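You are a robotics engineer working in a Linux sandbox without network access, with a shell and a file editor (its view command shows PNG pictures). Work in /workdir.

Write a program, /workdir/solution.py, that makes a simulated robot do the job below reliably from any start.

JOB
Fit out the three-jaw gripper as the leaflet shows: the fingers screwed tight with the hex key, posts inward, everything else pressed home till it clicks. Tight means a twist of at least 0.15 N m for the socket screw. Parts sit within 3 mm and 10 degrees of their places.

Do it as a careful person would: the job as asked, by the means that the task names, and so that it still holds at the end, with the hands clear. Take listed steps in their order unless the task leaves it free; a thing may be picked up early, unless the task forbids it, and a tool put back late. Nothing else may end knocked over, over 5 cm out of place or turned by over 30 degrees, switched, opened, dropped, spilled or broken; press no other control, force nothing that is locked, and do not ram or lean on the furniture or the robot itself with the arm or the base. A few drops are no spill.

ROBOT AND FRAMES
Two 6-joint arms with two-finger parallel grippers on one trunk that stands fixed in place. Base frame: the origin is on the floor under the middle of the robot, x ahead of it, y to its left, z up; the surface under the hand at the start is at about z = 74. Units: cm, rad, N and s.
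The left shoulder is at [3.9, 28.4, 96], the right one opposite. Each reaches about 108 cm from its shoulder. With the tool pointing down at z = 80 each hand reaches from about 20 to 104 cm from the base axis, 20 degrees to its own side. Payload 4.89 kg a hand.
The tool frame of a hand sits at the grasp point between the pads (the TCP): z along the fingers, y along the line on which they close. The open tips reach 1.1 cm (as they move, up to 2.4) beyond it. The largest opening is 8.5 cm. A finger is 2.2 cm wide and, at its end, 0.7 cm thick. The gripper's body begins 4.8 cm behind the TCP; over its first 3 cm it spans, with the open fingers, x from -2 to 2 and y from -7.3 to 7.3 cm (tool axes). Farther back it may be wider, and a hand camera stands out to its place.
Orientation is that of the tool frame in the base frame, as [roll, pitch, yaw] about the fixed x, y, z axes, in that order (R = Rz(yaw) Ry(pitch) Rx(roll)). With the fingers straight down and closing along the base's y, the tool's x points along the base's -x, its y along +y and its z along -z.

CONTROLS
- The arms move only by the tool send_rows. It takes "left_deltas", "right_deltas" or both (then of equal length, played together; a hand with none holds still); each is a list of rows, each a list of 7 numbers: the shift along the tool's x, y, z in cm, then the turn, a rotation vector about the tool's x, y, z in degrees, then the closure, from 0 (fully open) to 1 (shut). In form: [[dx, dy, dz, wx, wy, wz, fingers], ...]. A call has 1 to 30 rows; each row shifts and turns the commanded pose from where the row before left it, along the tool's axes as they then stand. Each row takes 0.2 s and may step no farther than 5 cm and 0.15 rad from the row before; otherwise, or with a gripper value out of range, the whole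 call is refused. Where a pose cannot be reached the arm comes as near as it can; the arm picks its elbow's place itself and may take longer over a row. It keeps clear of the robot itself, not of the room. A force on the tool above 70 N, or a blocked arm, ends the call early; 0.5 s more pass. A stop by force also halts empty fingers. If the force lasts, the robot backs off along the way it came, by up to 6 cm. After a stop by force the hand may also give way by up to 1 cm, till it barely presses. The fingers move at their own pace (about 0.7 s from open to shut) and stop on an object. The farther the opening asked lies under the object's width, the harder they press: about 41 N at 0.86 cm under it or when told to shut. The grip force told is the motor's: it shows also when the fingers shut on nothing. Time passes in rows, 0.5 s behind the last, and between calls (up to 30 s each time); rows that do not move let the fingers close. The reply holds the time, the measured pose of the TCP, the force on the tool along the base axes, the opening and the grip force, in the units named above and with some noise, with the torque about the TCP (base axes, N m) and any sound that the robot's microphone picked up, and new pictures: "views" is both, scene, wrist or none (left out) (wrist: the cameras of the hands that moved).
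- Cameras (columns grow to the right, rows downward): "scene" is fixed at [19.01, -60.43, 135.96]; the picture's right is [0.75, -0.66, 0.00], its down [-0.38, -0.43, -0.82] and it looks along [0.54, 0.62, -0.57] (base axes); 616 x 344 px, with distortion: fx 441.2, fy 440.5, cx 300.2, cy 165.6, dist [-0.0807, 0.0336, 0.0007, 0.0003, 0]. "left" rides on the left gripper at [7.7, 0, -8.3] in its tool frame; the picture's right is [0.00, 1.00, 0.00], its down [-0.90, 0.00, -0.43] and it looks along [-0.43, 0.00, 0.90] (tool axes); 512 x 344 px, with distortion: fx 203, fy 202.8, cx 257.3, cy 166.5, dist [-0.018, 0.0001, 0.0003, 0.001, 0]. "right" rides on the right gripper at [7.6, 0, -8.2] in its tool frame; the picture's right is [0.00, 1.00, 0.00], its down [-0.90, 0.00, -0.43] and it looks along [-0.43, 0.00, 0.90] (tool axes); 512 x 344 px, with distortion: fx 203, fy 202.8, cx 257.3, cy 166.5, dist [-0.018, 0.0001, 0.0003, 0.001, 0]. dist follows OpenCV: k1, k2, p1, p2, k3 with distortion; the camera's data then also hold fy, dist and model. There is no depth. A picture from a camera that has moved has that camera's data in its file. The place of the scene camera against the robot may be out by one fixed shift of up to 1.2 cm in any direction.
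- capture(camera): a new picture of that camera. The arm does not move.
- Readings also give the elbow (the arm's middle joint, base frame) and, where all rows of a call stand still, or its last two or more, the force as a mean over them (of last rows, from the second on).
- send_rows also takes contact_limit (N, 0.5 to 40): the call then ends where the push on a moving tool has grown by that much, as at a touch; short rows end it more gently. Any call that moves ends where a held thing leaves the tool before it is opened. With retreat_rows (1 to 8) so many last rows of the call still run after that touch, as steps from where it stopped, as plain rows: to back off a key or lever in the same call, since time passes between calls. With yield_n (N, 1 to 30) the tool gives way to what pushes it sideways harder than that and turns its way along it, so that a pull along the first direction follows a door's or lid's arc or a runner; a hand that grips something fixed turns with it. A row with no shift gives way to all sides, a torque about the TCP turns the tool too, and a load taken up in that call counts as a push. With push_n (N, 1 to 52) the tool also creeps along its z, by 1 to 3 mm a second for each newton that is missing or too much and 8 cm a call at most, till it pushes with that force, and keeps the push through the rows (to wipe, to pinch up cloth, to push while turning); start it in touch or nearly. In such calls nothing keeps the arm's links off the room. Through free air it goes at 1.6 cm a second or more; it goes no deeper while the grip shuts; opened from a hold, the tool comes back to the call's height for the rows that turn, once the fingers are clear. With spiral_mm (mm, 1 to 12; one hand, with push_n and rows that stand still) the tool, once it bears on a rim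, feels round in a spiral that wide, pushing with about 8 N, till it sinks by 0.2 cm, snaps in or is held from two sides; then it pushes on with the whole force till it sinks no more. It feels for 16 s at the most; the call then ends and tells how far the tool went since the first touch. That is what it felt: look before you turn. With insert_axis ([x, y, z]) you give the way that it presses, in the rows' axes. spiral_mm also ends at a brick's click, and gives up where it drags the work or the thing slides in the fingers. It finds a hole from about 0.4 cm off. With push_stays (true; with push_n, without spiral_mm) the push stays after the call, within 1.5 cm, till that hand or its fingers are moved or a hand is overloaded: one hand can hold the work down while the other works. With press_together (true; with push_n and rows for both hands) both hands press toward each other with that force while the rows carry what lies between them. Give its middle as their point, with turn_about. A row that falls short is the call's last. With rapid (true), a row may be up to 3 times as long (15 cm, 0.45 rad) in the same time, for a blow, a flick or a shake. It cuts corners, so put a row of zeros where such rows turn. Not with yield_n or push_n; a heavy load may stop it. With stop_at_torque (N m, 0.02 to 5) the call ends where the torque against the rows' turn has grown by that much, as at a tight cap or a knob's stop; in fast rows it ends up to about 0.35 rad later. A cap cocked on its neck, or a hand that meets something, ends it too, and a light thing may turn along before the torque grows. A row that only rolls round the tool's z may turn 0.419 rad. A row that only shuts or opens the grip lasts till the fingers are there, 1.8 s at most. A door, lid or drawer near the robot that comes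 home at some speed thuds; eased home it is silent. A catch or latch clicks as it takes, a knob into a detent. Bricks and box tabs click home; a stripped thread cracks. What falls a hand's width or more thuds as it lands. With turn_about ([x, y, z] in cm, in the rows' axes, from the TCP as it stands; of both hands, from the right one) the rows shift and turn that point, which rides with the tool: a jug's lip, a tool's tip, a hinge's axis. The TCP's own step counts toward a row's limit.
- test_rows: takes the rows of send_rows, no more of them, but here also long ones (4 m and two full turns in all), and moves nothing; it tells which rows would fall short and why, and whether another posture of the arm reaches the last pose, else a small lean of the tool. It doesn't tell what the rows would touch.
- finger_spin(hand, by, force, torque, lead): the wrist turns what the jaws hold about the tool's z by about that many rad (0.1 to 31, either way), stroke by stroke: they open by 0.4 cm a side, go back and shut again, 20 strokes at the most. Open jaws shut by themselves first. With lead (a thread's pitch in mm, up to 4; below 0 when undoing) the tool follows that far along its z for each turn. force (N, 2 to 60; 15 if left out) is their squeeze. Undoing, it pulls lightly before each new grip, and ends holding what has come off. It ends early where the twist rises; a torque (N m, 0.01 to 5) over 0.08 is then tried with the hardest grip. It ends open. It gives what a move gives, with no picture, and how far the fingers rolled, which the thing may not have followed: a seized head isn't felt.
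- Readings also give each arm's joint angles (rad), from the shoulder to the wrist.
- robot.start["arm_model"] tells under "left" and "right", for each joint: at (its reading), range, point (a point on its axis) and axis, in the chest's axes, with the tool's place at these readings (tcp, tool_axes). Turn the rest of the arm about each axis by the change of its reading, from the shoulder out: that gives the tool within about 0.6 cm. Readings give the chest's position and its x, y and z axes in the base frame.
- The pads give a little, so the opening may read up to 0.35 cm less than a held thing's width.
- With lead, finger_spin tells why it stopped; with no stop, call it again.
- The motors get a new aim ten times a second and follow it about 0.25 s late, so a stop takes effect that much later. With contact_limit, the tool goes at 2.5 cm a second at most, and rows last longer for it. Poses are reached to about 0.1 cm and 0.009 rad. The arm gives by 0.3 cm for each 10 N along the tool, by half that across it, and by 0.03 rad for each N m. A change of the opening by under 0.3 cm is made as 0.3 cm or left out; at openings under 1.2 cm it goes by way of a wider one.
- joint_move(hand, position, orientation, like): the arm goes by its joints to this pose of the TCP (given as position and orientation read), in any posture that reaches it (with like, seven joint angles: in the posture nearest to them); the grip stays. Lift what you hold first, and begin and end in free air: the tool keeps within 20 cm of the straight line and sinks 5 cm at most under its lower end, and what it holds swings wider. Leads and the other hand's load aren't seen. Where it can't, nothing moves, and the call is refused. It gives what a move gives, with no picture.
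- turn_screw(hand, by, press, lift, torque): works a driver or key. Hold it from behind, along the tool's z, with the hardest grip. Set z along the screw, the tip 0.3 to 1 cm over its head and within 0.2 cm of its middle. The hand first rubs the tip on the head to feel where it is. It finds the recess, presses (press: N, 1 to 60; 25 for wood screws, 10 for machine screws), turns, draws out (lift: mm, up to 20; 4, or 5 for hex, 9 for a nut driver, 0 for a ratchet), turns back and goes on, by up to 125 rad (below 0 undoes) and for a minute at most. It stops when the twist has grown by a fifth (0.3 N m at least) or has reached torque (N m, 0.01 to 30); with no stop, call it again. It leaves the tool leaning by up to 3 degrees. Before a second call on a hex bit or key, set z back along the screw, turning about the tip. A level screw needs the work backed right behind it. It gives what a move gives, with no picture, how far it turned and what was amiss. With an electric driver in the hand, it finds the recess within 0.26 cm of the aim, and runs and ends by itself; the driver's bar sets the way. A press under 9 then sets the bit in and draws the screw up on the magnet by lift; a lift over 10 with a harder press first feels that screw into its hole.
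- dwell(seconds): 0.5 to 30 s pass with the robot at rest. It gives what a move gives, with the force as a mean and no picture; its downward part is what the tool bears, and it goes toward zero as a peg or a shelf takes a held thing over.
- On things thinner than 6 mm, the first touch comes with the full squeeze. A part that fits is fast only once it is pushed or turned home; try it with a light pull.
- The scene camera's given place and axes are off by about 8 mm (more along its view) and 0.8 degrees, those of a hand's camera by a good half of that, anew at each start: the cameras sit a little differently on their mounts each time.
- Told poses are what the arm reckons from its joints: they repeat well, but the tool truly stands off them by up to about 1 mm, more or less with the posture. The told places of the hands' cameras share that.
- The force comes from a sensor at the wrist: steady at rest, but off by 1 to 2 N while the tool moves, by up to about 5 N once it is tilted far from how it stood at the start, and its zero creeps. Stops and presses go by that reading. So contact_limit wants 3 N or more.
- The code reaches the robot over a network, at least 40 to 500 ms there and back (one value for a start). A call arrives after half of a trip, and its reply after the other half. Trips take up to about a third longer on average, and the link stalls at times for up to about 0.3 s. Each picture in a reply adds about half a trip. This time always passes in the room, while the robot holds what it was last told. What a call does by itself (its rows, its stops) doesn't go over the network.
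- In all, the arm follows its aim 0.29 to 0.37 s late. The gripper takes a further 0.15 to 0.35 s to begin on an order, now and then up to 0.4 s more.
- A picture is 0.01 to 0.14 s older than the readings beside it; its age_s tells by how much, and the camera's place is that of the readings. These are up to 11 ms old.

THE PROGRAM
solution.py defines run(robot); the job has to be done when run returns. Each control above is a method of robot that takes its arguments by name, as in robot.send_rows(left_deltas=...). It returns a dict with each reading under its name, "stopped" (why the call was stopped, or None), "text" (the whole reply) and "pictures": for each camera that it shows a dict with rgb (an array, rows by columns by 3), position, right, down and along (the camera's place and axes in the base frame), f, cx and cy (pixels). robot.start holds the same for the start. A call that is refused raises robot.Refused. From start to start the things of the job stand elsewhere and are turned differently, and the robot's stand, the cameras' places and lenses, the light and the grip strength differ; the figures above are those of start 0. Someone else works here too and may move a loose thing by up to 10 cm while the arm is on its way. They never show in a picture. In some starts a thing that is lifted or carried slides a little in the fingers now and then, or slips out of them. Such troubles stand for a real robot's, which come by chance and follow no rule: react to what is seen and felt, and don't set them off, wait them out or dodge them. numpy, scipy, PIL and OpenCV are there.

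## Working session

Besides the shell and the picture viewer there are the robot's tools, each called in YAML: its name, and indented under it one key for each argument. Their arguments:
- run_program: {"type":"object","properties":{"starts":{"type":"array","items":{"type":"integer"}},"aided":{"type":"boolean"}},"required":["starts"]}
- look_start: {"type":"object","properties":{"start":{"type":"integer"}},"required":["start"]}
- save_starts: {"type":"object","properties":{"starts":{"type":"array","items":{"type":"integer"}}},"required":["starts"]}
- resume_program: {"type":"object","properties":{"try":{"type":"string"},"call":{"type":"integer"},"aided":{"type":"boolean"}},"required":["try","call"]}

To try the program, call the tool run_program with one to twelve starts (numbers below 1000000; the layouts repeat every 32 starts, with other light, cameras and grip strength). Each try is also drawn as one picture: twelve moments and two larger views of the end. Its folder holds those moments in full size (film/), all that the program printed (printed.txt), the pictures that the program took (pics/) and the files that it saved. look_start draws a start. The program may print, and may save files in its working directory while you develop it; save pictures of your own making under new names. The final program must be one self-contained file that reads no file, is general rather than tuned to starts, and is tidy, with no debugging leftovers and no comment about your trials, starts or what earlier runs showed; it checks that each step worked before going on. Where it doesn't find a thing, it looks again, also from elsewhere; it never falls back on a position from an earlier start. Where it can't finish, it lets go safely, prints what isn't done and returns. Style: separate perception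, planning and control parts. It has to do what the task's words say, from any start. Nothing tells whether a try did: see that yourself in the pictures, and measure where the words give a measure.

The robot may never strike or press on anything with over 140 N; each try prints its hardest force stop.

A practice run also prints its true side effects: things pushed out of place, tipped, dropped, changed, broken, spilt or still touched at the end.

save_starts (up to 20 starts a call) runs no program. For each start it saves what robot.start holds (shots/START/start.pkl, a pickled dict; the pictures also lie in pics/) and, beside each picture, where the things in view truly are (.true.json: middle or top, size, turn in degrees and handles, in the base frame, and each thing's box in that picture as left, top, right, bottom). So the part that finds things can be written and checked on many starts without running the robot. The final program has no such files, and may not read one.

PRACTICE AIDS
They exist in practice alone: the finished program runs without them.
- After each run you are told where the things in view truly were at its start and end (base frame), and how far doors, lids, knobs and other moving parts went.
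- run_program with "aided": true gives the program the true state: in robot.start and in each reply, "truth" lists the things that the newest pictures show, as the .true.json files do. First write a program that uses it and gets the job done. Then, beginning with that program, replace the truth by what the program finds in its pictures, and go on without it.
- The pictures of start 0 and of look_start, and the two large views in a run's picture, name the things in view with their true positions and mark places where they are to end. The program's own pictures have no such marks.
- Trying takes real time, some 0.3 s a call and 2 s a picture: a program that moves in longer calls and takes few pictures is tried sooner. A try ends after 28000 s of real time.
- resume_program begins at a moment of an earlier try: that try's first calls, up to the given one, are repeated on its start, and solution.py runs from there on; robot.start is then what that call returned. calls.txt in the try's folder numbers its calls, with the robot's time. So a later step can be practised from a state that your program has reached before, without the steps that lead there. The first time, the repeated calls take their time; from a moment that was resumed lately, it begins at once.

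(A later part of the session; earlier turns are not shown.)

```bash
cd /workdir && wc -l src/*.py && cat src/a_base.py
```

```text
  282 src/a_base.py
  604 src/b_see.py
  332 src/c_plan.py
  120 src/d_control.py
  465 src/e_job.py
 1803 total
"""Fits out the three-jaw gripper as its leaflet shows.

Lengths are in cm, angles in degrees, forces in N. The parts of this file:
geometry and models, perception, planning, control, and the job itself.
"""
import itertools
from contextlib import suppress
from dataclasses import dataclass, field
from functools import cache

import cv2
import numpy as np
from scipy import ndimage
from scipy.optimize import least_squares
from scipy.spatial.transform import Rotation

# ======================================================================
# Geometry
# ======================================================================

X, Y, UP = np.eye(3)
DOWN = np.diag([-1.0, 1.0, -1.0])
SIDE = {"left": 1, "right": -1}
OTHER = {"left": "right", "right": "left"}


class Failed(Exception):
    """A step that did not work."""


def vec(*values):
    return np.array(values, float)


def norm(v):
    return np.linalg.norm(v, axis=-1)


def unit(v):
    return v / (norm(v)[..., None] + 1e-12)


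def wrap(angle):
    return (angle + 180) % 360 - 180


def turn(axis, angle=1.0):
    return Rotation.from_rotvec(np.radians(angle) * np.asarray(axis, float)).as_matrix()


def turn_vector(R):
    return np.degrees(Rotation.from_matrix(R).as_rotvec())


def swing(a, b):
    """The turn vector that takes one direction to another by the shortest way."""
    return unit(np.cross(a, b)) * np.degrees(np.arccos(np.clip(a @ b, -1, 1)))


def tilt_of(v):
    return float(np.degrees(np.arccos(np.clip(v[2], -1, 1))))


def heading(v):
    return float(np.degrees(np.arctan2(v[1], v[0])))


def towards(angle):
    return turn(UP, angle)[:, 0]


def tool(yaw=0.0, pitch=0.0, roll=0.0):
    """Fingers down, the camera looking along yaw; pitch swings the fingers that way."""
    return turn(UP, yaw) @ turn(Y, -pitch) @ turn(X, roll) @ DOWN


class Pose:
    def __init__(self, p=(0, 0, 0), R=None):
        self.p = np.array(p, float)
        self.R = np.eye(3) if R is None else R

    def __matmul__(self, other):
        if isinstance(other, Pose):
            return Pose(self.R @ other.p + self.p, self.R @ other.R)
        return np.asarray(other, float) @ self.R.T + self.p

    def inverse(self):
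        return Pose(-self.p @ self.R, self.R.T)

    def local(self, points):
        return (points - self.p) @ self.R

    def shifted(self, shift):
        return Pose(self.p + shift, self.R)

    def ahead(self, distance):
        return self.shifted(self.R[:, 2] * distance)

    def at_height(self, z):
        return Pose([*self.p[:2], z], self.R)


def is_near(a, b, distance, angle):
    return norm(a.p - b.p) < distance and norm(turn_vector(a.R.T @ b.R)) < angle


def ring(radius, z, count, centre=(0, 0)):
    a = np.arange(count) * 2 * np.pi / count
    return np.c_[centre[0] + radius * np.cos(a), centre[1] + radius * np.sin(a), np.full(count, z)]


class Solid:
    """A box, or a cylinder about its own z."""

    def __init__(self, pose, half, is_round=False):
        self.pose, self.half, self.is_round = pose, np.array(half, float), is_round

    def placed(self, pose):
        return Solid(pose @ self.pose, self.half, self.is_round)

    def distance(self, points):
        q = np.abs(self.pose.local(points))
        if self.is_round:
            d = np.stack([np.hypot(q[..., 0], q[..., 1]), q[..., 2]], -1) - self.half[1:]
        else:
            d = q - self.half
        return norm(np.maximum(d, 0)) + np.minimum(d.max(-1), 0)

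    def face(self, way):
        """The flat face that looks most nearly this way; None if that is a cylinder's round side."""
        local = way @ self.pose.R
        axis = np.eye(3)[np.abs(local).argmax()]
        if self.is_round and not axis[2]:
            return None
        return Solid(self.pose @ Pose(axis * self.half * np.sign(local)), self.half * (1 - axis), self.is_round)

    def corners(self):
        if self.is_round:
            return self.pose @ (np.vstack([ring(1, -1, 24), ring(1, 1, 24)]) * self.half)
        return self.pose @ (np.array(list(itertools.product((-1, 1), repeat=3))) * self.half)

    def skin(self, spacing):
        """Points all over the surface."""
        ticks = [np.linspace(-1, 1, int(np.ceil(2 * h / spacing)) + 1) for h in self.half]
        q = np.stack(np.meshgrid(*ticks), -1).reshape(-1, 3)
        q = q[np.abs(q).max(1) == 1]
        if self.is_round:
            q[:, :2] = unit(q[:, :2]) * np.abs(q[:, :2]).max(1, keepdims=True)
        return self.pose @ (q * self.half)


def box(x0, x1, y0, y1, z0, z1):
    low, high = vec(x0, y0, z0), vec(x1, y1, z1)
    return Solid(Pose((low + high) / 2), np.abs(high - low) / 2)


def rod(radius, z0, z1, x=0.0, y=0.0):
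    return Solid(Pose([x, y, (z0 + z1) / 2]), [radius, radius, abs(z1 - z0) / 2], True)


def placed(solids, pose):
    return [s.placed(pose) for s in solids]


def clearance(solids, points):
    return np.min([s.distance(points) for s in solids], axis=0)


# ======================================================================
# Models: the fixture (origin on the table under its hub), the parts and the hand
# ======================================================================

TABLE = 74.0
JAWS = [Pose(R=turn(UP, angle)) for angle in (0, 120, 240)]
JAW_TOP, PORT_TOP, PLATE_TOP = 7.4, 4.0, 0.8
PIN_RADIUS, SCREW_RADIUS = 4.5, 6.1
OPEN_PORT, SHUT_PORT = vec(-7.93, 2.4, PORT_TOP), vec(-7.93, -2.4, PORT_TOP)

PLATE = box(-10.5, 7.2, -8, 8, 0, PLATE_TOP)
TRAYS = [box(-2.7, 5.7, 15.1, 27.9, 0, 1.6), box(-11.3, -7.7, 19.15, 28.35, 0, 1.3)]
BODY = rod(6.2, 0, 6.0)
PORT_BLOCK = box(-10.2, -6.2, -4.8, 4.8, 0, PORT_TOP)
JAW_BARS = [box(1.8, 7.2, -1.1, 1.1, 6.0, JAW_TOP).placed(jaw) for jaw in JAWS]
TOWER = [BODY, PORT_BLOCK, box(-6.3, -5, -2, 2, 0, 3.5), rod(1.4, 0, JAW_TOP), *JAW_BARS]
NOOK = box(-6.2, -4.4, -4.6, 4.6, 0, 1.2)
BOLTS = [rod(0.6, 0, 1.2, x, y) for x in (-9.3, 6) for y in (-6.9, 6.9)]
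SOCKETS = [rod(0.25, 1.1, 1.2, *bolt.pose.p[:2]) for bolt in BOLTS]
FIXTURE = [PLATE, *TRAYS, *TOWER]

TRAY_HOLES = [rod(0.7, 1.5, 1.6, 1.5 + x, 21.5 + y) for x in (-2.2, 2.2) for y in (-4.2, 0, 4.2)] + [
    rod(0.7, 1.2, 1.3, -9.5, 23.75 + y) for y in (-2.76, 2.76)]


# A posture is how far a part's z is tipped from the vertical, and how the part is turned about that z.
UPRIGHT, LYING, INVERTED = (0, 0), (90, 0), (180, 0)


def attitude(posture):
    return turn(Y, posture[0]) @ turn(UP, posture[1])


@dataclass(eq=False)
class Kind:
    """A part's shape about its middle, with z up as it is mounted."""
    name: str
    pieces: list            # (solid, material), stacked along z; a solid without thickness is a hole's mouth
    postures: list          # the ways it comes to rest; it can be put to use from the first

    @property
    def lies(self):
        return self.postures[0] != UPRIGHT

    @property
    def solids(self):
        return [solid for solid, _ in self.pieces if solid.half[2] > 0]

    @property
    def is_round(self):
        return all(solid.is_round for solid in self.solids)

    @property
    def half_length(self):
        return max(s.pose.p[2] + s.half[2] for s in self.solids)

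    def radius(self, z):
        return np.max([s.half[1] * (np.abs(z - s.pose.p[2]) <= s.half[2] + 1e-6) for s in self.solids], axis=0)

    def centre(self, material=None):
        """The centre of its volume, or of its pieces of one material."""
        solids = [solid for solid, made_of in self.pieces if material in (None, made_of)]
        volumes = [solid.half.prod() * (np.pi / 4 if solid.is_round else 1) for solid in solids]
        return np.average([solid.pose.p for solid in solids], axis=0, weights=volumes)


def coupling(colour):
    return Kind(colour + " coupling", [(rod(0.5, -1.8, -0.6), "steel"), (rod(0.8, -0.6, 0.2), "steel"),
                                       (rod(0.8, 0.2, 1.8), colour)], [LYING, INVERTED, UPRIGHT])


POST, SCREW_HOLE, BAR_TOP = -1.7, 1.6, -1.15
BLUE, RED = coupling("blue"), coupling("red")
PUSHER = Kind("pusher", [(rod(0.8, -1.7, -0.5), "amber"), (rod(1.2, -0.5, 1.7), "amber")], [LYING, INVERTED, UPRIGHT])
PIN = Kind("pin", [(rod(0.5, -1.35, 1.35), "steel")], [LYING, UPRIGHT])
SCREW = Kind("screw", [(rod(0.39, -1.45, 0.65), "black"), (rod(0.65, 0.65, 1.45), "black")], [LYING, INVERTED])
PAD = Kind("pad", [(rod(0.9, -0.95, 0.95), "amber"), (rod(0.5, -0.95, -0.95), "bore")], [UPRIGHT, LYING, INVERTED])
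FINGER = Kind("finger", [(box(-2.6, 2.6, -1, 1, -2.3, BAR_TOP), "steel"),
                         (rod(0.5, BAR_TOP, BAR_TOP), "black"), (rod(0.42, BAR_TOP, BAR_TOP, SCREW_HOLE), "black"),
                         (rod(0.8, BAR_TOP, 1.1, POST), "steel"), (rod(0.5, 1.1, 2.3, POST), "steel")],
              [UPRIGHT, (90, 90), (90, -90), (90, 180), (138, 0)])
KEY = Kind("key", [(box(-3.15, 3.15, -0.95, 0.95, 3.4, 5), "yellow")], [UPRIGHT])
FALLEN_KEY = Kind("fallen key", [*KEY.pieces, (rod(0.35, -5, 3.4), "black")], [(90, 90), (70, 0), INVERTED])
HOLDER = Kind("key holder", [(box(-2.8, 2.8, -2.8, 2.8, -2.25, 2.25), "grey")], [UPRIGHT])
KEY_TIP, KEY_HEIGHT = vec(0, 0, -5), 5.5
KEY_STAND = [FALLEN_KEY.solids[1], HOLDER.solids[0].placed(Pose((HOLDER.half_length - KEY_HEIGHT) * UP))]

# Where the parts' middles come to be; a screw's place is where it rests before it is turned.
PLACES = {BLUE: [Pose(OPEN_PORT + 0.6 * UP)], RED: [Pose(SHUT_PORT + 0.6 * UP)], PUSHER: [Pose(7.9 * UP)],
          PIN: [jaw @ Pose([PIN_RADIUS, 0, 7.3]) for jaw in JAWS],
          FINGER: [jaw @ Pose([PIN_RADIUS, 0, 9.7]) for jaw in JAWS],
          SCREW: [jaw @ Pose([SCREW_RADIUS, 0, 8.7]) for jaw in JAWS],
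          PAD: [jaw @ Pose([PIN_RADIUS + POST, 0, 11.6]) for jaw in JAWS]}

FULL_GAP = 8.5
CAMERA_MOUNT = Pose([7.65, 0, -8.25], turn(Y, -25.45) @ turn(UP, 90))


def tip_reach(gap):
    """How far the fingertips stand beyond the TCP."""
    return float(np.interp(gap, [0, 2, 3.4, 6, FULL_GAP], [2.4, 2.4, 2.32, 1.88, 1.1]))


def hand_solids(gap):
    """Four finger pieces, then the linkages, the body and the camera, in the tool frame."""
    tip, face = tip_reach(gap), gap / 2
    fingers, links = [], []
    for s in (1, -1):
        fingers += [box(-1.1, 1.1, s * face, s * (face + 0.75), tip - 3.8, tip),
                    box(-1.1, 1.1, s * (face + 0.6), s * (face + 1.5), tip - 4, tip - 0.7)]
        links += [box(-1.8, 1.8, s * (face + 0.3), s * (face + 3.3), tip - 6.3, tip - 3.8),
                  box(-2, 2, s * 1.5, s * (6.5 + gap / 10), -10, -4.2)]
    return [*fingers, *links, box(-2, 2, -4, 4, -8, -4.8), rod(4.3, -18, -7.8),
            box(4, 11, -2.6, 2.6, -14.5, -7)]
```

```bash
cd /workdir && cat src/b_see.py
```

```text
# ======================================================================
# Perception
# ======================================================================

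class View:
    """A hand camera's picture, with the tool pose at which it was taken."""

    def __init__(self, picture, hand, tool_pose, mount, gap):
        self.hand, self.tool, self.mount, self.gap = hand, tool_pose, mount, gap
        self.rgb = picture["rgb"].astype(np.float32)
        self.focal = vec(picture["f"], picture.get("fy", picture["f"]))
        self.centre = vec(picture["cx"], picture["cy"])
        self.dist = vec(*picture.get("dist", [0] * 5))
        self.shape = self.rgb.shape[:2]

    @property
    def camera(self):
        return self.tool @ self.mount

    def project(self, points, camera=None):
        c = (camera or self.camera).local(points)
        depth = np.maximum(c[..., 2], 0.3)
        x, y = c[..., 0] / depth, c[..., 1] / depth
        r2 = np.minimum(x * x + y * y, 4)
        k1, k2, p1, p2 = self.dist[:4]
        k = 1 + k1 * r2 + k2 * r2 * r2
        x_, y_ = np.clip(x, -2, 2), np.clip(y, -2, 2)
        return np.stack([x * k + 2 * p1 * x_ * y_ + p2 * (r2 + 2 * x_ * x_),
                         y * k + 2 * p2 * x_ * y_ + p1 * (r2 + 2 * y_ * y_)], -1) * self.focal + self.centre

    def on_plane(self, pixels, z):
        """Where the rays through these pixels meet a level plane."""
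        xy = (np.asarray(pixels, float) - self.centre) / self.focal
        ideal = xy
        for _ in range(2):
            r2 = (ideal ** 2).sum(-1, keepdims=True)
            ideal = xy / (1 + self.dist[0] * r2 + self.dist[1] * r2 * r2)
        camera = self.camera
        rays = np.concatenate([ideal, np.ones_like(ideal[..., :1])], -1) @ camera.R.T
        return camera.p + rays * ((z - camera.p[2]) / np.minimum(rays[..., 2], -1e-3))[..., None]

    def ground(self):
        return self.on_plane(np.stack(np.indices(self.shape)[::-1], -1), TABLE)

    def cover(self, solids, grow=0):
        """The pixels that these solids cover."""
        mask = np.zeros(self.shape, np.uint8)
        camera = self.camera
        for solid in solids:
            points = solid.corners()
            if camera.local(points)[:, 2].min() < 1:
                points = solid.skin(solid.half.max() / 4)
                points = points[camera.local(points)[:, 2] > 0.5]
            if len(points) > 2:
                hull = cv2.convexHull(np.round(self.project(points) * 16).astype(np.int32))
                cv2.fillConvexPoly(mask, hull, 1, shift=4)
        if grow:
            mask = cv2.dilate(mask, cv2.getStructuringElement(cv2.MORPH_ELLIPSE, (2 * grow + 1,) * 2))
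        return mask > 0

    def own_hand(self, grow=4):
        return self.cover(placed(hand_solids(self.gap)[:-1], self.tool), grow)

    def colour(self, blur):
        """Brightness, warmth (red over blue) and greenness, all as logarithms."""
        r, g, b = np.moveaxis(np.log(cv2.GaussianBlur(self.rgb, (0, 0), blur) + 4), -1, 0)
        return np.dstack([(r + g + b) / 3, r - b, g - (r + b) / 2])


def sample(image, pixels, outside=0.0):
    """Bilinear samples of an image at (column, row) places."""
    flat = np.asarray(pixels, np.float32).reshape(-1, 2)
    count = len(flat)
    flat = np.pad(flat, ((0, -count % 1024), (0, 0))).reshape(-1, 1024, 2)
    values = cv2.remap(image.astype(np.float32), flat, None, cv2.INTER_LINEAR,
                       borderMode=cv2.BORDER_CONSTANT, borderValue=(outside,) * 4)
    return values.reshape(-1, *image.shape[2:])[:count].reshape(*pixels.shape[:-1], *image.shape[2:])


def grid(xs, ys, z=0.0):
    return np.array([(x, y, z) for x in xs for y in ys], float)


def table_colour(colour, usable):
    """The commonest warm colour among the usable pixels."""
    pixels = colour[usable][::3]
    pixels = pixels[pixels[:, 1] > 0.12]
    if len(pixels) < 200:
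        raise Failed("the table is not in view")
    mode = np.median(pixels, axis=0)
    for _ in range(4):
        distance = norm((pixels - mode) / vec(0.5, 0.1, 0.04))
        mode = np.median(pixels[distance <= np.median(distance)], axis=0)
    return mode


def find_fixture(views):
    """The fixture's rough pose, by its pattern of dark, steel and bare table, and how well it fits."""
    around = grid(np.arange(-13, 10, 1.5), np.arange(-11, 31, 1.5))
    apart = clearance(FIXTURE, around)
    tops = lambda solids: np.vstack([p[p[:, 2] > p[:, 2].max() - 0.01] for p in (
        Solid(s.pose, s.half - vec(0.5, 0.5, 0), s.is_round).skin(1.3) for s in solids)])
    dark = tops([BODY, *TRAYS])
    pattern = [dark[clearance(TOWER[3:], dark) > 0.8], tops([PORT_BLOCK, *JAW_BARS]),
               around[(apart > 1) & (apart < 3)]]
    evidence = []
    for view in views:
        colour, ground, free = view.colour(1.0), view.ground(), ~view.own_hand(12)
        table = table_colour(colour, free & (np.abs(ground[..., 1]) < 45) & (norm(ground[..., :2]) < 100))
        light, warmth = colour[..., 0] - table[0], colour[..., 1] / table[1]
        grey = np.clip(3 - 4.5 * warmth, -1, 1)
        maps = [np.minimum(grey, np.clip(-4 * light, -1, 1)), np.minimum(grey, np.clip(4 * light + 1, -1, 1)), -grey]
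        evidence.append([m * free for m in maps])

    def best_of(places, yaws):
        scores = np.zeros((len(yaws), len(places)))
        for row, yaw in zip(scores, yaws):
            for view, maps in zip(views, evidence):
                for points, image in zip(pattern, maps):
                    row += sample(image, view.project(places[:, None] + points @ turn(UP, yaw).T)).mean(1)
        i, j = np.unravel_index(scores.argmax(), scores.shape)
        return Pose(places[j], turn(UP, yaws[i])), scores[i, j] / 3

    pose, _ = best_of(grid(np.arange(32, 92, 1.5), np.arange(-24, 24.1, 1.5), TABLE), [-12, 0, 12])
    near = np.arange(-2, 2.1, 0.4)
    return best_of(pose.p + grid(near, near), heading(pose.R[:, 0]) + np.arange(-8, 9, 2))


def fixture_edges():
    """Points on the fixture's sharpest edges, each with the way to the bright side of it."""
    def rim(centre, radius, count, bright_outside=True):
        points = ring(radius, centre[2], count, centre)
        return points, unit(points - centre) * (1 if bright_outside else -1)

    def border(solid, spacing):
        points, inward = [], []
        for axis, sign in itertools.product((0, 1), (1, -1)):
            for along in np.arange(0.4 - solid.half[1 - axis], solid.half[1 - axis] - 0.3, spacing):
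                q = solid.half * sign * np.eye(3)[axis] + along * np.eye(3)[1 - axis] + solid.half * UP
                points.append(solid.pose @ q)
                inward.append(-sign * solid.pose.R[:, axis])
        return np.array(points), np.array(inward)

    edges = [border(bar, 0.45) for bar in JAW_BARS] + [border(PORT_BLOCK, 0.55)]
    edges += [rim(UP * JAW_TOP, 1.4, 20, False), rim(UP * JAW_TOP, 0.85, 16)]
    for jaw in JAWS:
        edges += [rim(jaw @ vec(PIN_RADIUS, 0, JAW_TOP), 0.52, 12), rim(jaw @ vec(SCREW_RADIUS, 0, JAW_TOP), 0.38, 8)]
    return [np.vstack(column) for column in zip(*edges)]


def hidden(solids, points, eye):
    """Which points these solids hide from the eye."""
    steps = np.arange(0.4, 9, 0.4)[:, None, None]
    return clearance(solids, points + steps * unit(eye - points)).min(0) < -0.05


def find_edges(view, image, points, across, reach):
    """Searches across each model edge for the steepest rise of the image; gives pixels, normals and rises."""
    pixels = view.project(points)
    along = unit(view.project(points + 0.02 * np.cross(across, UP)) - pixels)
    normal = np.c_[-along[:, 1], along[:, 0]]
    normal *= np.sign((normal * (view.project(points + 0.02 * across) - pixels)).sum(1))[:, None]
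    offsets = np.arange(-reach - 0.75, reach + 0.76, 0.25)
    profile = sample(image, pixels[:, None] + offsets[:, None] * normal[:, None], np.nan)
    rise = np.nan_to_num(profile[:, 6:] - profile[:, :-6])
    peak, rows = np.clip(rise.argmax(1), 1, rise.shape[1] - 2), np.arange(len(rise))
    before, top, after = (rise[rows, peak + k] for k in (-1, 0, 1))
    between = np.clip(0.5 * (before - after) / np.minimum(before - 2 * top + after, -1e-6), -1, 1)
    found = pixels + (offsets[3:-3][peak] + 0.25 * between)[:, None] * normal
    return found, normal, np.where((top >= before) & (top >= after), top, 0)


def calibrate(views, fixture):
    """Fits one hand's camera mount and the fixture's pose, as that hand reckons it, to its views.

    The mount is corrected in place. Gives the fixture's pose and the share of edges that fit."""
    points, across = fixture_edges()
    mount = views[0].mount
    greys = [cv2.GaussianBlur(view.rgb.mean(2), (0, 0), 0.6) for view in views]
    usable = []
    for view in views:
        world = fixture @ points
        blocked = sample(view.own_hand(14), view.project(world), 1) > 0
        usable.append(~blocked & ~hidden(placed(TOWER, fixture), world, view.camera.p))
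    state, rough = np.zeros(11), fixture
    spread = vec(0.5, 0.5, 0.5, 0.3, 0.3, 0.3, 2, 2, 0.05, 3, 0.5)

    def poses(s):
        return CAMERA_MOUNT @ Pose(s[:3], turn(s[3:6])), rough @ Pose(s[6:9], turn(UP, s[9]))

    for reach, farthest in ((14, 22), (10, 22), (6, 22), (3, 22), (5, 60), (3.5, 60), (2.5, 60), (2, 60), (2, 60)):
        matches = []
        for view, grey, use in zip(views, greys, usable):
            found, normal, rise = find_edges(view, grey, fixture @ points[use], across[use] @ fixture.R.T, reach)
            good = (rise > 0.05 * np.median(grey)) & (norm(view.camera.p - fixture @ (UP * JAW_TOP)) < farthest)
            matches.append((points[use][good], found[good], normal[good]))

        def misfit(s):
            camera, frame = poses(s)
            errors = [((view.project(frame @ model, view.tool @ camera) - found) * normal).sum(1) + s[10]
                      for view, (model, found, normal) in zip(views, matches)]
            return np.concatenate([*errors, np.tile(0.1 * s / spread, 4), np.tile(3 * s[8], 100)])

        state = least_squares(misfit, state, loss="cauchy", f_scale=max(0.35, reach / 6), max_nfev=8).x
        camera, fixture = poses(state)
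        mount.p, mount.R = camera.p, camera.R
    fitting = np.abs(misfit(state)[:sum(len(model) for model, _, _ in matches)]) < 0.8
    return fixture, fitting.sum() / max(1, sum(use.sum() for use in usable))


@dataclass(eq=False)
class Part:
    kind: Kind
    pose: Pose
    quality: float = 0.0    # how plainly it shows, up to about 0.6
    posture: tuple = UPRIGHT
    looks: list = field(default_factory=list)

    @property
    def solids(self):
        return placed(self.kind.solids + (KEY_STAND if self.kind is KEY else []), self.pose)

    @property
    def plain(self):
        return self.quality > (0.1 if self.kind in (PIN, SCREW) else 0.22)

    @property
    def usable(self):
        """Whether it rests in the posture from which it can be put to use."""
        return self.posture == self.kind.postures[0]

    @property
    def axis(self):
        return self.pose.R[:, 2]


def sharpness(ray):
    """How much a view from that far and that steep is worth; 1 from 25 cm straight above."""
    return (25 * np.maximum(ray[..., 2], 0) / (ray ** 2).sum(-1)) ** 3


def plan_view(views, images, points):
    """The mean of what the views show at these points, and the weight behind it; NaN pixels do not count."""
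    total, weight = np.zeros(points.shape[:-1]), np.zeros(points.shape[:-1])
    for view, image in zip(views, images):
        seen = sample(image, view.project(points), np.nan)
        w = np.isfinite(seen) * sharpness(view.camera.p - points)
        total += w * np.nan_to_num(seen)
        weight += w
    return total / (weight + 1e-6), weight


class Bench:
    """What stands fast: the fixture, the table's edges, the leaflet, and what has been mounted so far."""

    def __init__(self, fixtures, views):
        self.fixtures = fixtures
        self.frame = Pose(np.mean([f.p for f in fixtures.values()], axis=0), fixtures["left"].R)
        self.mounted, self.parts = [], []
        self.disturbed = False      # whether parts may have fallen into other postures
        bare, paper = [], []
        for view in views:
            colour, free = view.colour(1.0), ~view.own_hand() & ~view.cover(placed(FIXTURE, self.frame))
            near = norm(self.frame.local(view.ground()) / vec(20, 45, 1)) < 1
            light, warmth, green = np.moveaxis(colour - table_colour(colour, free & near), -1, 0)
            bare.append(np.where(free, (np.abs(warmth) < 0.14) & (np.abs(green) < 0.05), np.nan))
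            paper.append(np.where(free, (warmth < -0.15) & (light > 0.25), np.nan))
        self.front = -self.table_end(views, bare, -X, 15, np.arange(-35, 36, 2.0))
        self.back = self.table_end(views, bare, X, 10, np.r_[32:46:1.0, -46:-32:1.0], share=0.6)
        self.left = self.table_end(views, bare, Y, 35, np.arange(-10, 16, 1.0))
        self.right = -self.table_end(views, bare, -Y, 35, np.arange(-15, 11, 1.0))
        self.leaflet = self.find_leaflet(views, paper)

    def table_end(self, views, bare, way, start, across, share=0.5):
        """How far the bare table goes from the hub in one direction."""
        steps = np.arange(start, 80, 0.5)
        points = steps[:, None, None] * way + across[:, None] * np.cross(UP, way)
        seen = plan_view(views, bare, self.frame @ points)[0].mean(1)
        return steps[np.argmax(ndimage.maximum_filter1d(seen, 5, origin=-2) < share)]

    def find_leaflet(self, views, paper):
        """The leaflet as a leaning slab on a foot, placed by the white rim along its lower edge."""
        def contrast(poses, inside, outside):
            points = np.array([pose @ np.vstack([inside, outside]) for pose in poses])
            seen = plan_view(views, paper, self.frame @ points)[0]
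            return poses[np.argmax(seen[:, :len(inside)].mean(1) - seen[:, len(inside):].mean(1))]

        along = np.arange(-15, 16, 1.5)
        edge = contrast([Pose([x, 0, 0], turn(UP, yaw)) for x in np.arange(9, 30, 0.25) for yaw in range(-16, 17)],
                        grid([0.3, 0.7], along), grid([-0.3, -1], along))
        edge = contrast([edge @ Pose([0, y, 0]) for y in np.arange(-12, 12.1, 0.5)],
                        grid([0.3, 0.7], [-20.5, -19, -17, 17, 19, 20.5]),
                        grid([0.3, 0.7], [-25, -23, -22, 22, 23, 25]))
        slab = box(0, 33, -21.5, 21.5, -0.8, 0.3).placed(Pose(R=turn(Y, -55)))
        return placed([slab, box(-0.2, 20, -22, 22, 0, 0.6)], self.frame @ edge)

    def floor(self, points):
        """The height of what a part would lie on: the table, the base plate or a tray."""
        local = self.frame.local(points)
        height = np.zeros(local.shape[:-1])
        for solid in (PLATE, *TRAYS):
            over = (np.abs(local - solid.pose.p) < solid.half)[..., :2].all(-1)
            height[over] = 2 * solid.half[2]
        return TABLE + height

    def near_fixture(self, point, margin=2.0):
< truncated lines 309-326 >
    stack = cv2.resize(np.dstack([image * weight[..., None], weight]).astype(np.float32), None,
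                       fx=0.25, fy=0.25, interpolation=cv2.INTER_AREA)
    stack = cv2.GaussianBlur(stack, (0, 0), sigma / 4) + 0.01 * cv2.GaussianBlur(stack, (0, 0), sigma)
    stack = cv2.resize(stack, size)
    return stack[..., :-1] / (stack[..., -1:] + 1e-6)


def ramp(value, none, full):
    return np.clip((value - none) / (full - none), 0, 1)


class Look:
    """A view turned into maps of how much each pixel looks like each material, NaN where it cannot tell."""

    def __init__(self, view, bench):
        self.view, frame = view, bench.fixtures[view.hand]
        colour = view.colour(0.6)
        ground = frame.local(view.ground())
        scale = view.focal[0] / (view.camera.p[2] - TABLE)
        low = placed([PLATE, *TRAYS], frame)
        lids = [solid.face(UP) for solid in low]
        on_table = ((ground[..., 0] > bench.front + 0.7) & (ground[..., 0] < bench.back - 0.5)
                    & (ground[..., 1] > bench.right + 1.5) & (ground[..., 1] < bench.left - 1.5))
        self.clear = ~view.own_hand() & ~view.cover(bench.leaflet, 2)
        tall = placed([*TOWER, NOOK], frame) + [s for part in bench.mounted for s in part.solids]
        free = self.clear & on_table & ~view.cover(tall, 2)
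        table = free & ~view.cover(low, 2)
        plate = free & view.cover(lids, 2) & ~view.cover(placed(SOCKETS + TRAY_HOLES, frame), 1)
        plate &= ~ndimage.binary_dilation(view.cover(low) & ~view.cover(lids))

        usual = table_colour(colour, table)
        off = np.abs(colour - usual)
        plain = table & (off[..., 1] < 0.16) & (off[..., 2] < 0.06)
        for _ in range(2):
            base = smooth_over(colour, plain, 2.2 * scale)
            off = np.abs(colour - base)
            plain = table & (off[..., 0] < 0.3) & (off[..., 1] < 0.09) & (off[..., 2] < 0.05)
        light, warmth, green = np.moveaxis(colour - np.where(table[..., None], base, usual), -1, 0)
        dark, pale = ramp(light, -0.3, -1.1), ramp(warmth, -0.04, -0.3) * ramp(light, -0.7, -0.35)
        bare = plate & ~view.cover(placed(BOLTS, frame), 1)
        if bare.sum() > 50:
            shade = self.plate_shade(colour[..., 0], bare & view.cover(lids), frame, scale)
            dark = np.where(plate, ramp(shade, -0.03, -0.6), dark)
            pale = np.where(plate, ramp(shade, 0.15, 0.7) * ramp(warmth, -0.12, -0.25), pale)
        tinted = np.maximum(ramp(warmth, -0.6, -0.9), ramp(np.abs(green), 0.1, 0.2))
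        yellow = ramp(green, 0.1, 0.5)
        disc = cv2.getStructuringElement(cv2.MORPH_ELLIPSE, (2 * round(0.7 * scale) + 1,) * 2)
        bore = ramp(cv2.morphologyEx(colour[..., 0], cv2.MORPH_BLACKHAT, disc), 0.15, 0.5)
        self.maps = {name: np.where(where, value, np.nan).astype(np.float32) for name, value, where in (
            ("black", dark * (1 - ramp(warmth, 0.15, 0.4)) * (1 - tinted), table | plate),
            ("steel", pale * (1 - tinted), table | bare),
            ("grey", ramp(warmth, -0.1, -0.35), table),
            ("blue", ramp(warmth, -0.45, -1.1), free),
            ("red", ramp(green, -0.05, -0.35), free),
            ("amber", ramp(warmth, 0.08, 0.6) * ramp(green, 0.0, 0.05) * (1 - bore), free),
            ("bore", bore, free),
            ("yellow", yellow * ramp(green - 0.3 * warmth, -0.02, 0.05), self.clear))}

    def plate_shade(self, light, plate, frame, scale):
        """Brightness against the bare plate, which darkens toward the foot of the gripper's body."""
        points = frame.local(self.view.on_plane(np.argwhere(plate)[:, ::-1], TABLE + PLATE_TOP))
        shadow = np.zeros_like(light)
        shadow[plate] = np.exp(-np.maximum(clearance(TOWER[:2], points), 0) / 1.2)
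        plain, depth = plate, 0.0
        for _ in range(4):
            smooth = smooth_over(np.dstack([light, shadow]), plain, 2 * scale)
            a, b = light - smooth[..., 0], shadow - smooth[..., 1]
            depth = np.clip((a * b)[plain].sum() / ((b * b)[plain].sum() + 1), -1.5, 0)
            shade = a - depth * b
            plain = plate & (np.abs(shade) < max(0.12, np.quantile(np.abs(shade[plate]), 0.7)))
        return shade

    def hide(self, part):
        """Takes a part that is accounted for out of the maps."""
        covered = self.view.cover(part.solids, 2)
        for image in self.maps.values():
            image[covered] = np.nan


@cache
def appearance(kind, posture):
    """The pieces to draw. Of steel only upper faces and lying rods are pale; the rest mirrors the table."""
    pieces = []
    for solid, material in kind.pieces:
        top = solid.face(attitude(posture)[2]) if material == "steel" else None
        level = solid.pose.p[2]
        pieces += [(solid, None, level), (top, material, level)] if top else [(solid, material, level)]
    return pieces


class Outline:
    """Scores poses of a part in one look, by how much more of its materials lies inside its outline than around it."""
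    RIM = 0.45

    def __init__(self, look, kind, posture, near):
        self.look, self.camera = look, look.view.camera
        solids, materials, self.levels = zip(*appearance(kind, posture))
        corners = [solid.corners() for solid in solids]
        self.corners, self.splits = np.vstack(corners), np.cumsum([len(c) for c in corners])[:-1]
        names = sorted(set(filter(None, materials)))
        self.labels = [names.index(material) + 2 if material else 0 for material in materials]
        self.per_cm = look.view.focal[0] / max(self.camera.local(near)[2], 3)
        self.fine = int(np.clip(round(28 / self.per_cm), 1, 2 if kind is FALLEN_KEY else 4))
        self.per_cm *= self.fine

        reach = norm(self.corners - kind.centre()).max() + 2
        pixels = look.view.project(near + reach * unit(np.array(list(itertools.product((-1, 0, 1), repeat=3)))))
        size = look.view.shape[::-1]
        self.low = np.clip(np.floor(pixels.min(0)), 0, vec(*size) - 4).astype(int)
        high = np.clip(np.ceil(pixels.max(0)), self.low + 4, size).astype(int)
        maps = {name: look.maps[name][self.low[1]:high[1], self.low[0]:high[0]] for name in names}
        around = np.max([m for name, m in maps.items() if name not in ("black", "bore") or len(maps) == 1], axis=0)
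        self.layers = [cv2.resize(np.dstack([np.nan_to_num(m), np.isfinite(m)]).astype(np.float32), None,
                                  fx=self.fine, fy=self.fine) for m in (around, *maps.values())]

    def measure(self, pose):
        """The score and the area that was seen, both in square cm."""
        pixels = (self.look.view.project(pose @ self.corners, self.camera) - self.low + 0.5) * self.fine - 0.5
        rim = max(1, round(self.RIM * self.per_cm))
        size = vec(*self.layers[0].shape[1::-1])
        low = np.clip(pixels.min(0) - rim - 1, 0, size - 1).astype(int)
        high = np.clip(pixels.max(0) + rim + 2, low + 1, size).astype(int)
        hulls = [cv2.convexHull(h) for h in np.split(np.round((pixels - low) * 16).astype(np.int32), self.splits)]
        image = np.zeros((high - low)[::-1], np.uint8)
        cv2.polylines(image, hulls, True, 1, 2 * rim, shift=4)
        for i in np.argsort(-np.abs(vec(*self.levels) - pose.local(self.camera.p)[2]), kind="stable"):
            cv2.fillConvexPoly(image, hulls[i], self.labels[i], shift=4)
        sums = []
        for label, layer in enumerate(self.layers, 1):
            mask = (image == label).view(np.uint8)
            mean = cv2.mean(layer[low[1]:high[1], low[0]:high[0]], mask)[:2]
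            sums.append(vec(*mean) * cv2.countNonZero(mask) / self.per_cm ** 2)
        around, (evidence, area) = sums[0], np.sum(sums[1:], axis=0)
        return evidence - area * (0.2 + (around[0] + 0.15) / (around[1] + 0.3)), area


def rate(part):
    """A part's score over its looks; sets its quality."""
    score, area = np.sum([Outline(look, part.kind, part.posture, part.pose @ part.kind.centre()).measure(part.pose)
                          for look in part.looks] + [(0, 1)], axis=0)
    part.quality = score / area
    return score


def climb(score, start, steps, rounds):
    """Maximises a score by steps along each axis that are halved when none helps."""
    best, top = np.array(start, float), score(np.array(start, float))
    for halving in range(rounds):
        for _ in range(8):
            before = top
            for move in np.diag(steps) / 2 ** halving:
                for sign in (1, -1):
                    value = score(best + sign * move)
                    if value > top:
                        best, top = best + sign * move, value
                        break
            if top == before:
                break
    return best, top


@cache
def underside(kind, posture):
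    """Places along a part in this posture, how far it reaches below its middle there, and where it balances."""
    R = attitude(posture)
    points = np.vstack([solid.skin(0.1) for solid in kind.solids]) @ R.T
    points = points[np.argsort(points[:, 2])]
    lowest = points[np.unique(np.round(points[:, 0] / 0.15), return_index=True)[1]]
    return lowest[:, 0], -lowest[:, 2], (R @ kind.centre())[0]


def resting(kind, posture, bench, x, y, yaw, lift=0.0, tilt=0.0):
    """The pose in which a part comes to rest there; a tipped part's head points along yaw."""
    if posture == UPRIGHT:
        above = KEY_HEIGHT if kind is KEY else kind.half_length
        return Pose([x, y, bench.floor(vec(x, y, 0)) + above + lift], turn(UP, yaw))
    along, below, balance = underside(kind, posture)
    props = bench.floor(vec(x, y, 0) + along[:, None] * towards(yaw)) + below
    slopes = np.linspace(-0.7, 0.7, 71)
    heights = (props - slopes[:, None] * along).max(1)
    i = np.argmin(heights + slopes * balance)
    tilt += np.degrees(np.arctan(slopes[i]))
    return Pose([x, y, heights[i] + lift], turn(UP, yaw) @ attitude((posture[0] - tilt, posture[1])))


def fit_posture(kind, posture, near, looks, bench):
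    """The pose that fits the best of the looks best, for a part in one posture with its bulk near a point."""
    bulk = attitude(posture) @ kind.centre()

    def pose_at(x, y, yaw, *more):
        return resting(kind, posture, bench, *(vec(x, y, 0) - turn(UP, yaw) @ bulk)[:2], yaw, *more)

    guess = pose_at(*near[:2], 0)
    outlines = [Outline(look, kind, posture, guess @ kind.centre()) for look in looks]
    worth = np.array([o.measure(guess)[1] * sharpness(o.camera.p - guess.p) for o in outlines])
    outlines = [outlines[i] for i in np.argsort(-worth)[:6] if worth[i] > 0.1 * worth.max()]
    may_lean = posture[0] == 90 and bench.near_fixture(near, 3)
    tower = placed(TOWER[:2], bench.frame)
    spine = np.linspace(-1, 1, 5)[:, None] * UP * kind.half_length

    def score(state, count=6):
        pose = pose_at(*state)
        value = sum(o.measure(pose)[0] for o in outlines[:count])
        if may_lean:
            value -= 10 * max(0, 0.25 - clearance(tower, pose @ spine).min())
        return value

    def rough(state):
        return score(state, 3)

    yaws = [0] if kind.is_round and posture[0] != 90 else range(0, 360, 20)
    starts = sorted(([*near[:2], yaw] for yaw in yaws), key=rough)[-2:]
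    states = [climb(rough, start, [0.4, 0.4, 12], 3)[0] for start in starts]
    if len(yaws) > 1:
        states.append(climb(rough, max(states, key=score) + vec(0, 0, 180), [0.4, 0.4, 12], 3)[0])
    state = climb(score, max(states, key=score), [0.12, 0.12, 3], 3)[0]
    if may_lean and len(outlines) > 2:
        state = climb(lambda s: score(s) - 0.1 * len(outlines) * (abs(s[3]) + abs(s[4]) / 40),
                      [*state, 0, 0], [0.16, 0.16, 4, 0.2, 8], 3)[0]
    return Part(kind, pose_at(*state), 0.0, posture, [o.look for o in outlines])


def fit_part(kind, near, looks, bench):
    """The part of this kind near a point, in its usual posture unless another fits clearly better."""
    postures = kind.postures if bench.disturbed else kind.postures[:1]
    fits = [fit_posture(kind, posture, near, looks, bench) for posture in postures]
    return max(fits, key=lambda part: rate(part) / max(len(part.looks), 1) * (1 if part.usable else 0.95))


def spots(material, height, looks, bench, count):
    """The places where the looks together show most of a material."""
    xs, ys = np.arange(bench.front, bench.back, 0.25), np.arange(bench.right, bench.left, 0.25)
    points = bench.frame @ grid(xs, ys).reshape(len(xs), len(ys), 3)
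    points[..., 2] = bench.floor(points) + height
    seen, weight = plan_view([look.view for look in looks], [look.maps[material] for look in looks], points)
    seen = ndimage.gaussian_filter(seen * weight / (weight + 0.15), 2.2)
    found = []
    while len(found) < count and seen.max() > 0.2:
        peak = points[np.unravel_index(seen.argmax(), seen.shape)]
        blob = (norm(points - peak) < 3) & (seen > 0.5 * seen.max())
        pieces = ndimage.label(blob)[0]
        blob = pieces == pieces.flat[seen.argmax()]
        found.append(np.average(points[blob], axis=0, weights=seen[blob]))
        seen[ndimage.binary_dilation(blob, iterations=3)] = 0
    return found


def find_parts(looks, bench, wanted):
    """Finds up to the wanted number of each kind, the plainest kinds first; each find hides its pixels."""
    parts = []
    for material, heights in (("yellow", {KEY: 10, FALLEN_KEY: 1.5}), ("grey", {HOLDER: 4}), ("blue", {BLUE: 0.9}),
                              ("red", {RED: 0.9}), ("amber", {PAD: 1.2, PUSHER: 1.2}), ("steel", {FINGER: 1.3}),
                              ("steel", {PIN: 0.6}), ("black", {SCREW: 0.55})):
        count = sum(wanted.get(kind, 0) for kind in heights) + 4
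        fits = [fit_part(kind, near, looks, bench) for kind, height in heights.items() if wanted.get(kind)
                for near in spots(material, height, looks, bench, count)]
        for part in sorted(fits, key=lambda part: -part.quality):
            rate(part)
            if part.plain and sum(p.kind is part.kind for p in parts) < wanted[part.kind]:
                parts.append(part)
                for look in looks:
                    look.hide(part)
    return parts


def find_key_tip(view, length):
    """The tip of the held key in the tool frame, given how far it reaches; None if it does not show.

    Against the bare table the shaft is a dark stub beyond the handle."""
    xs, ys = np.arange(-1.5, 2.2, 0.02), np.arange(-1.6, 1.6, 0.02)
    red = sample(view.rgb[..., 0], view.project(view.tool @ grid(xs, ys, length).reshape(len(xs), len(ys), 3)))
    dark = np.clip(1 - red / np.median(red[xs > 1.5]), 0, 1)
    depth = ndimage.gaussian_filter(dark, 3)[:, np.abs(ys) < 0.8].max(1)
    if depth.max() < 0.45:
        return None
    end = np.flatnonzero(depth > depth.max() / 2)[-1]
    across = np.maximum(dark[max(end - 25, 0):end - 5].mean(0) - 0.25, 0)
    return vec(xs[end] - 0.2, np.average(ys, weights=across + 1e-6), length)
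```

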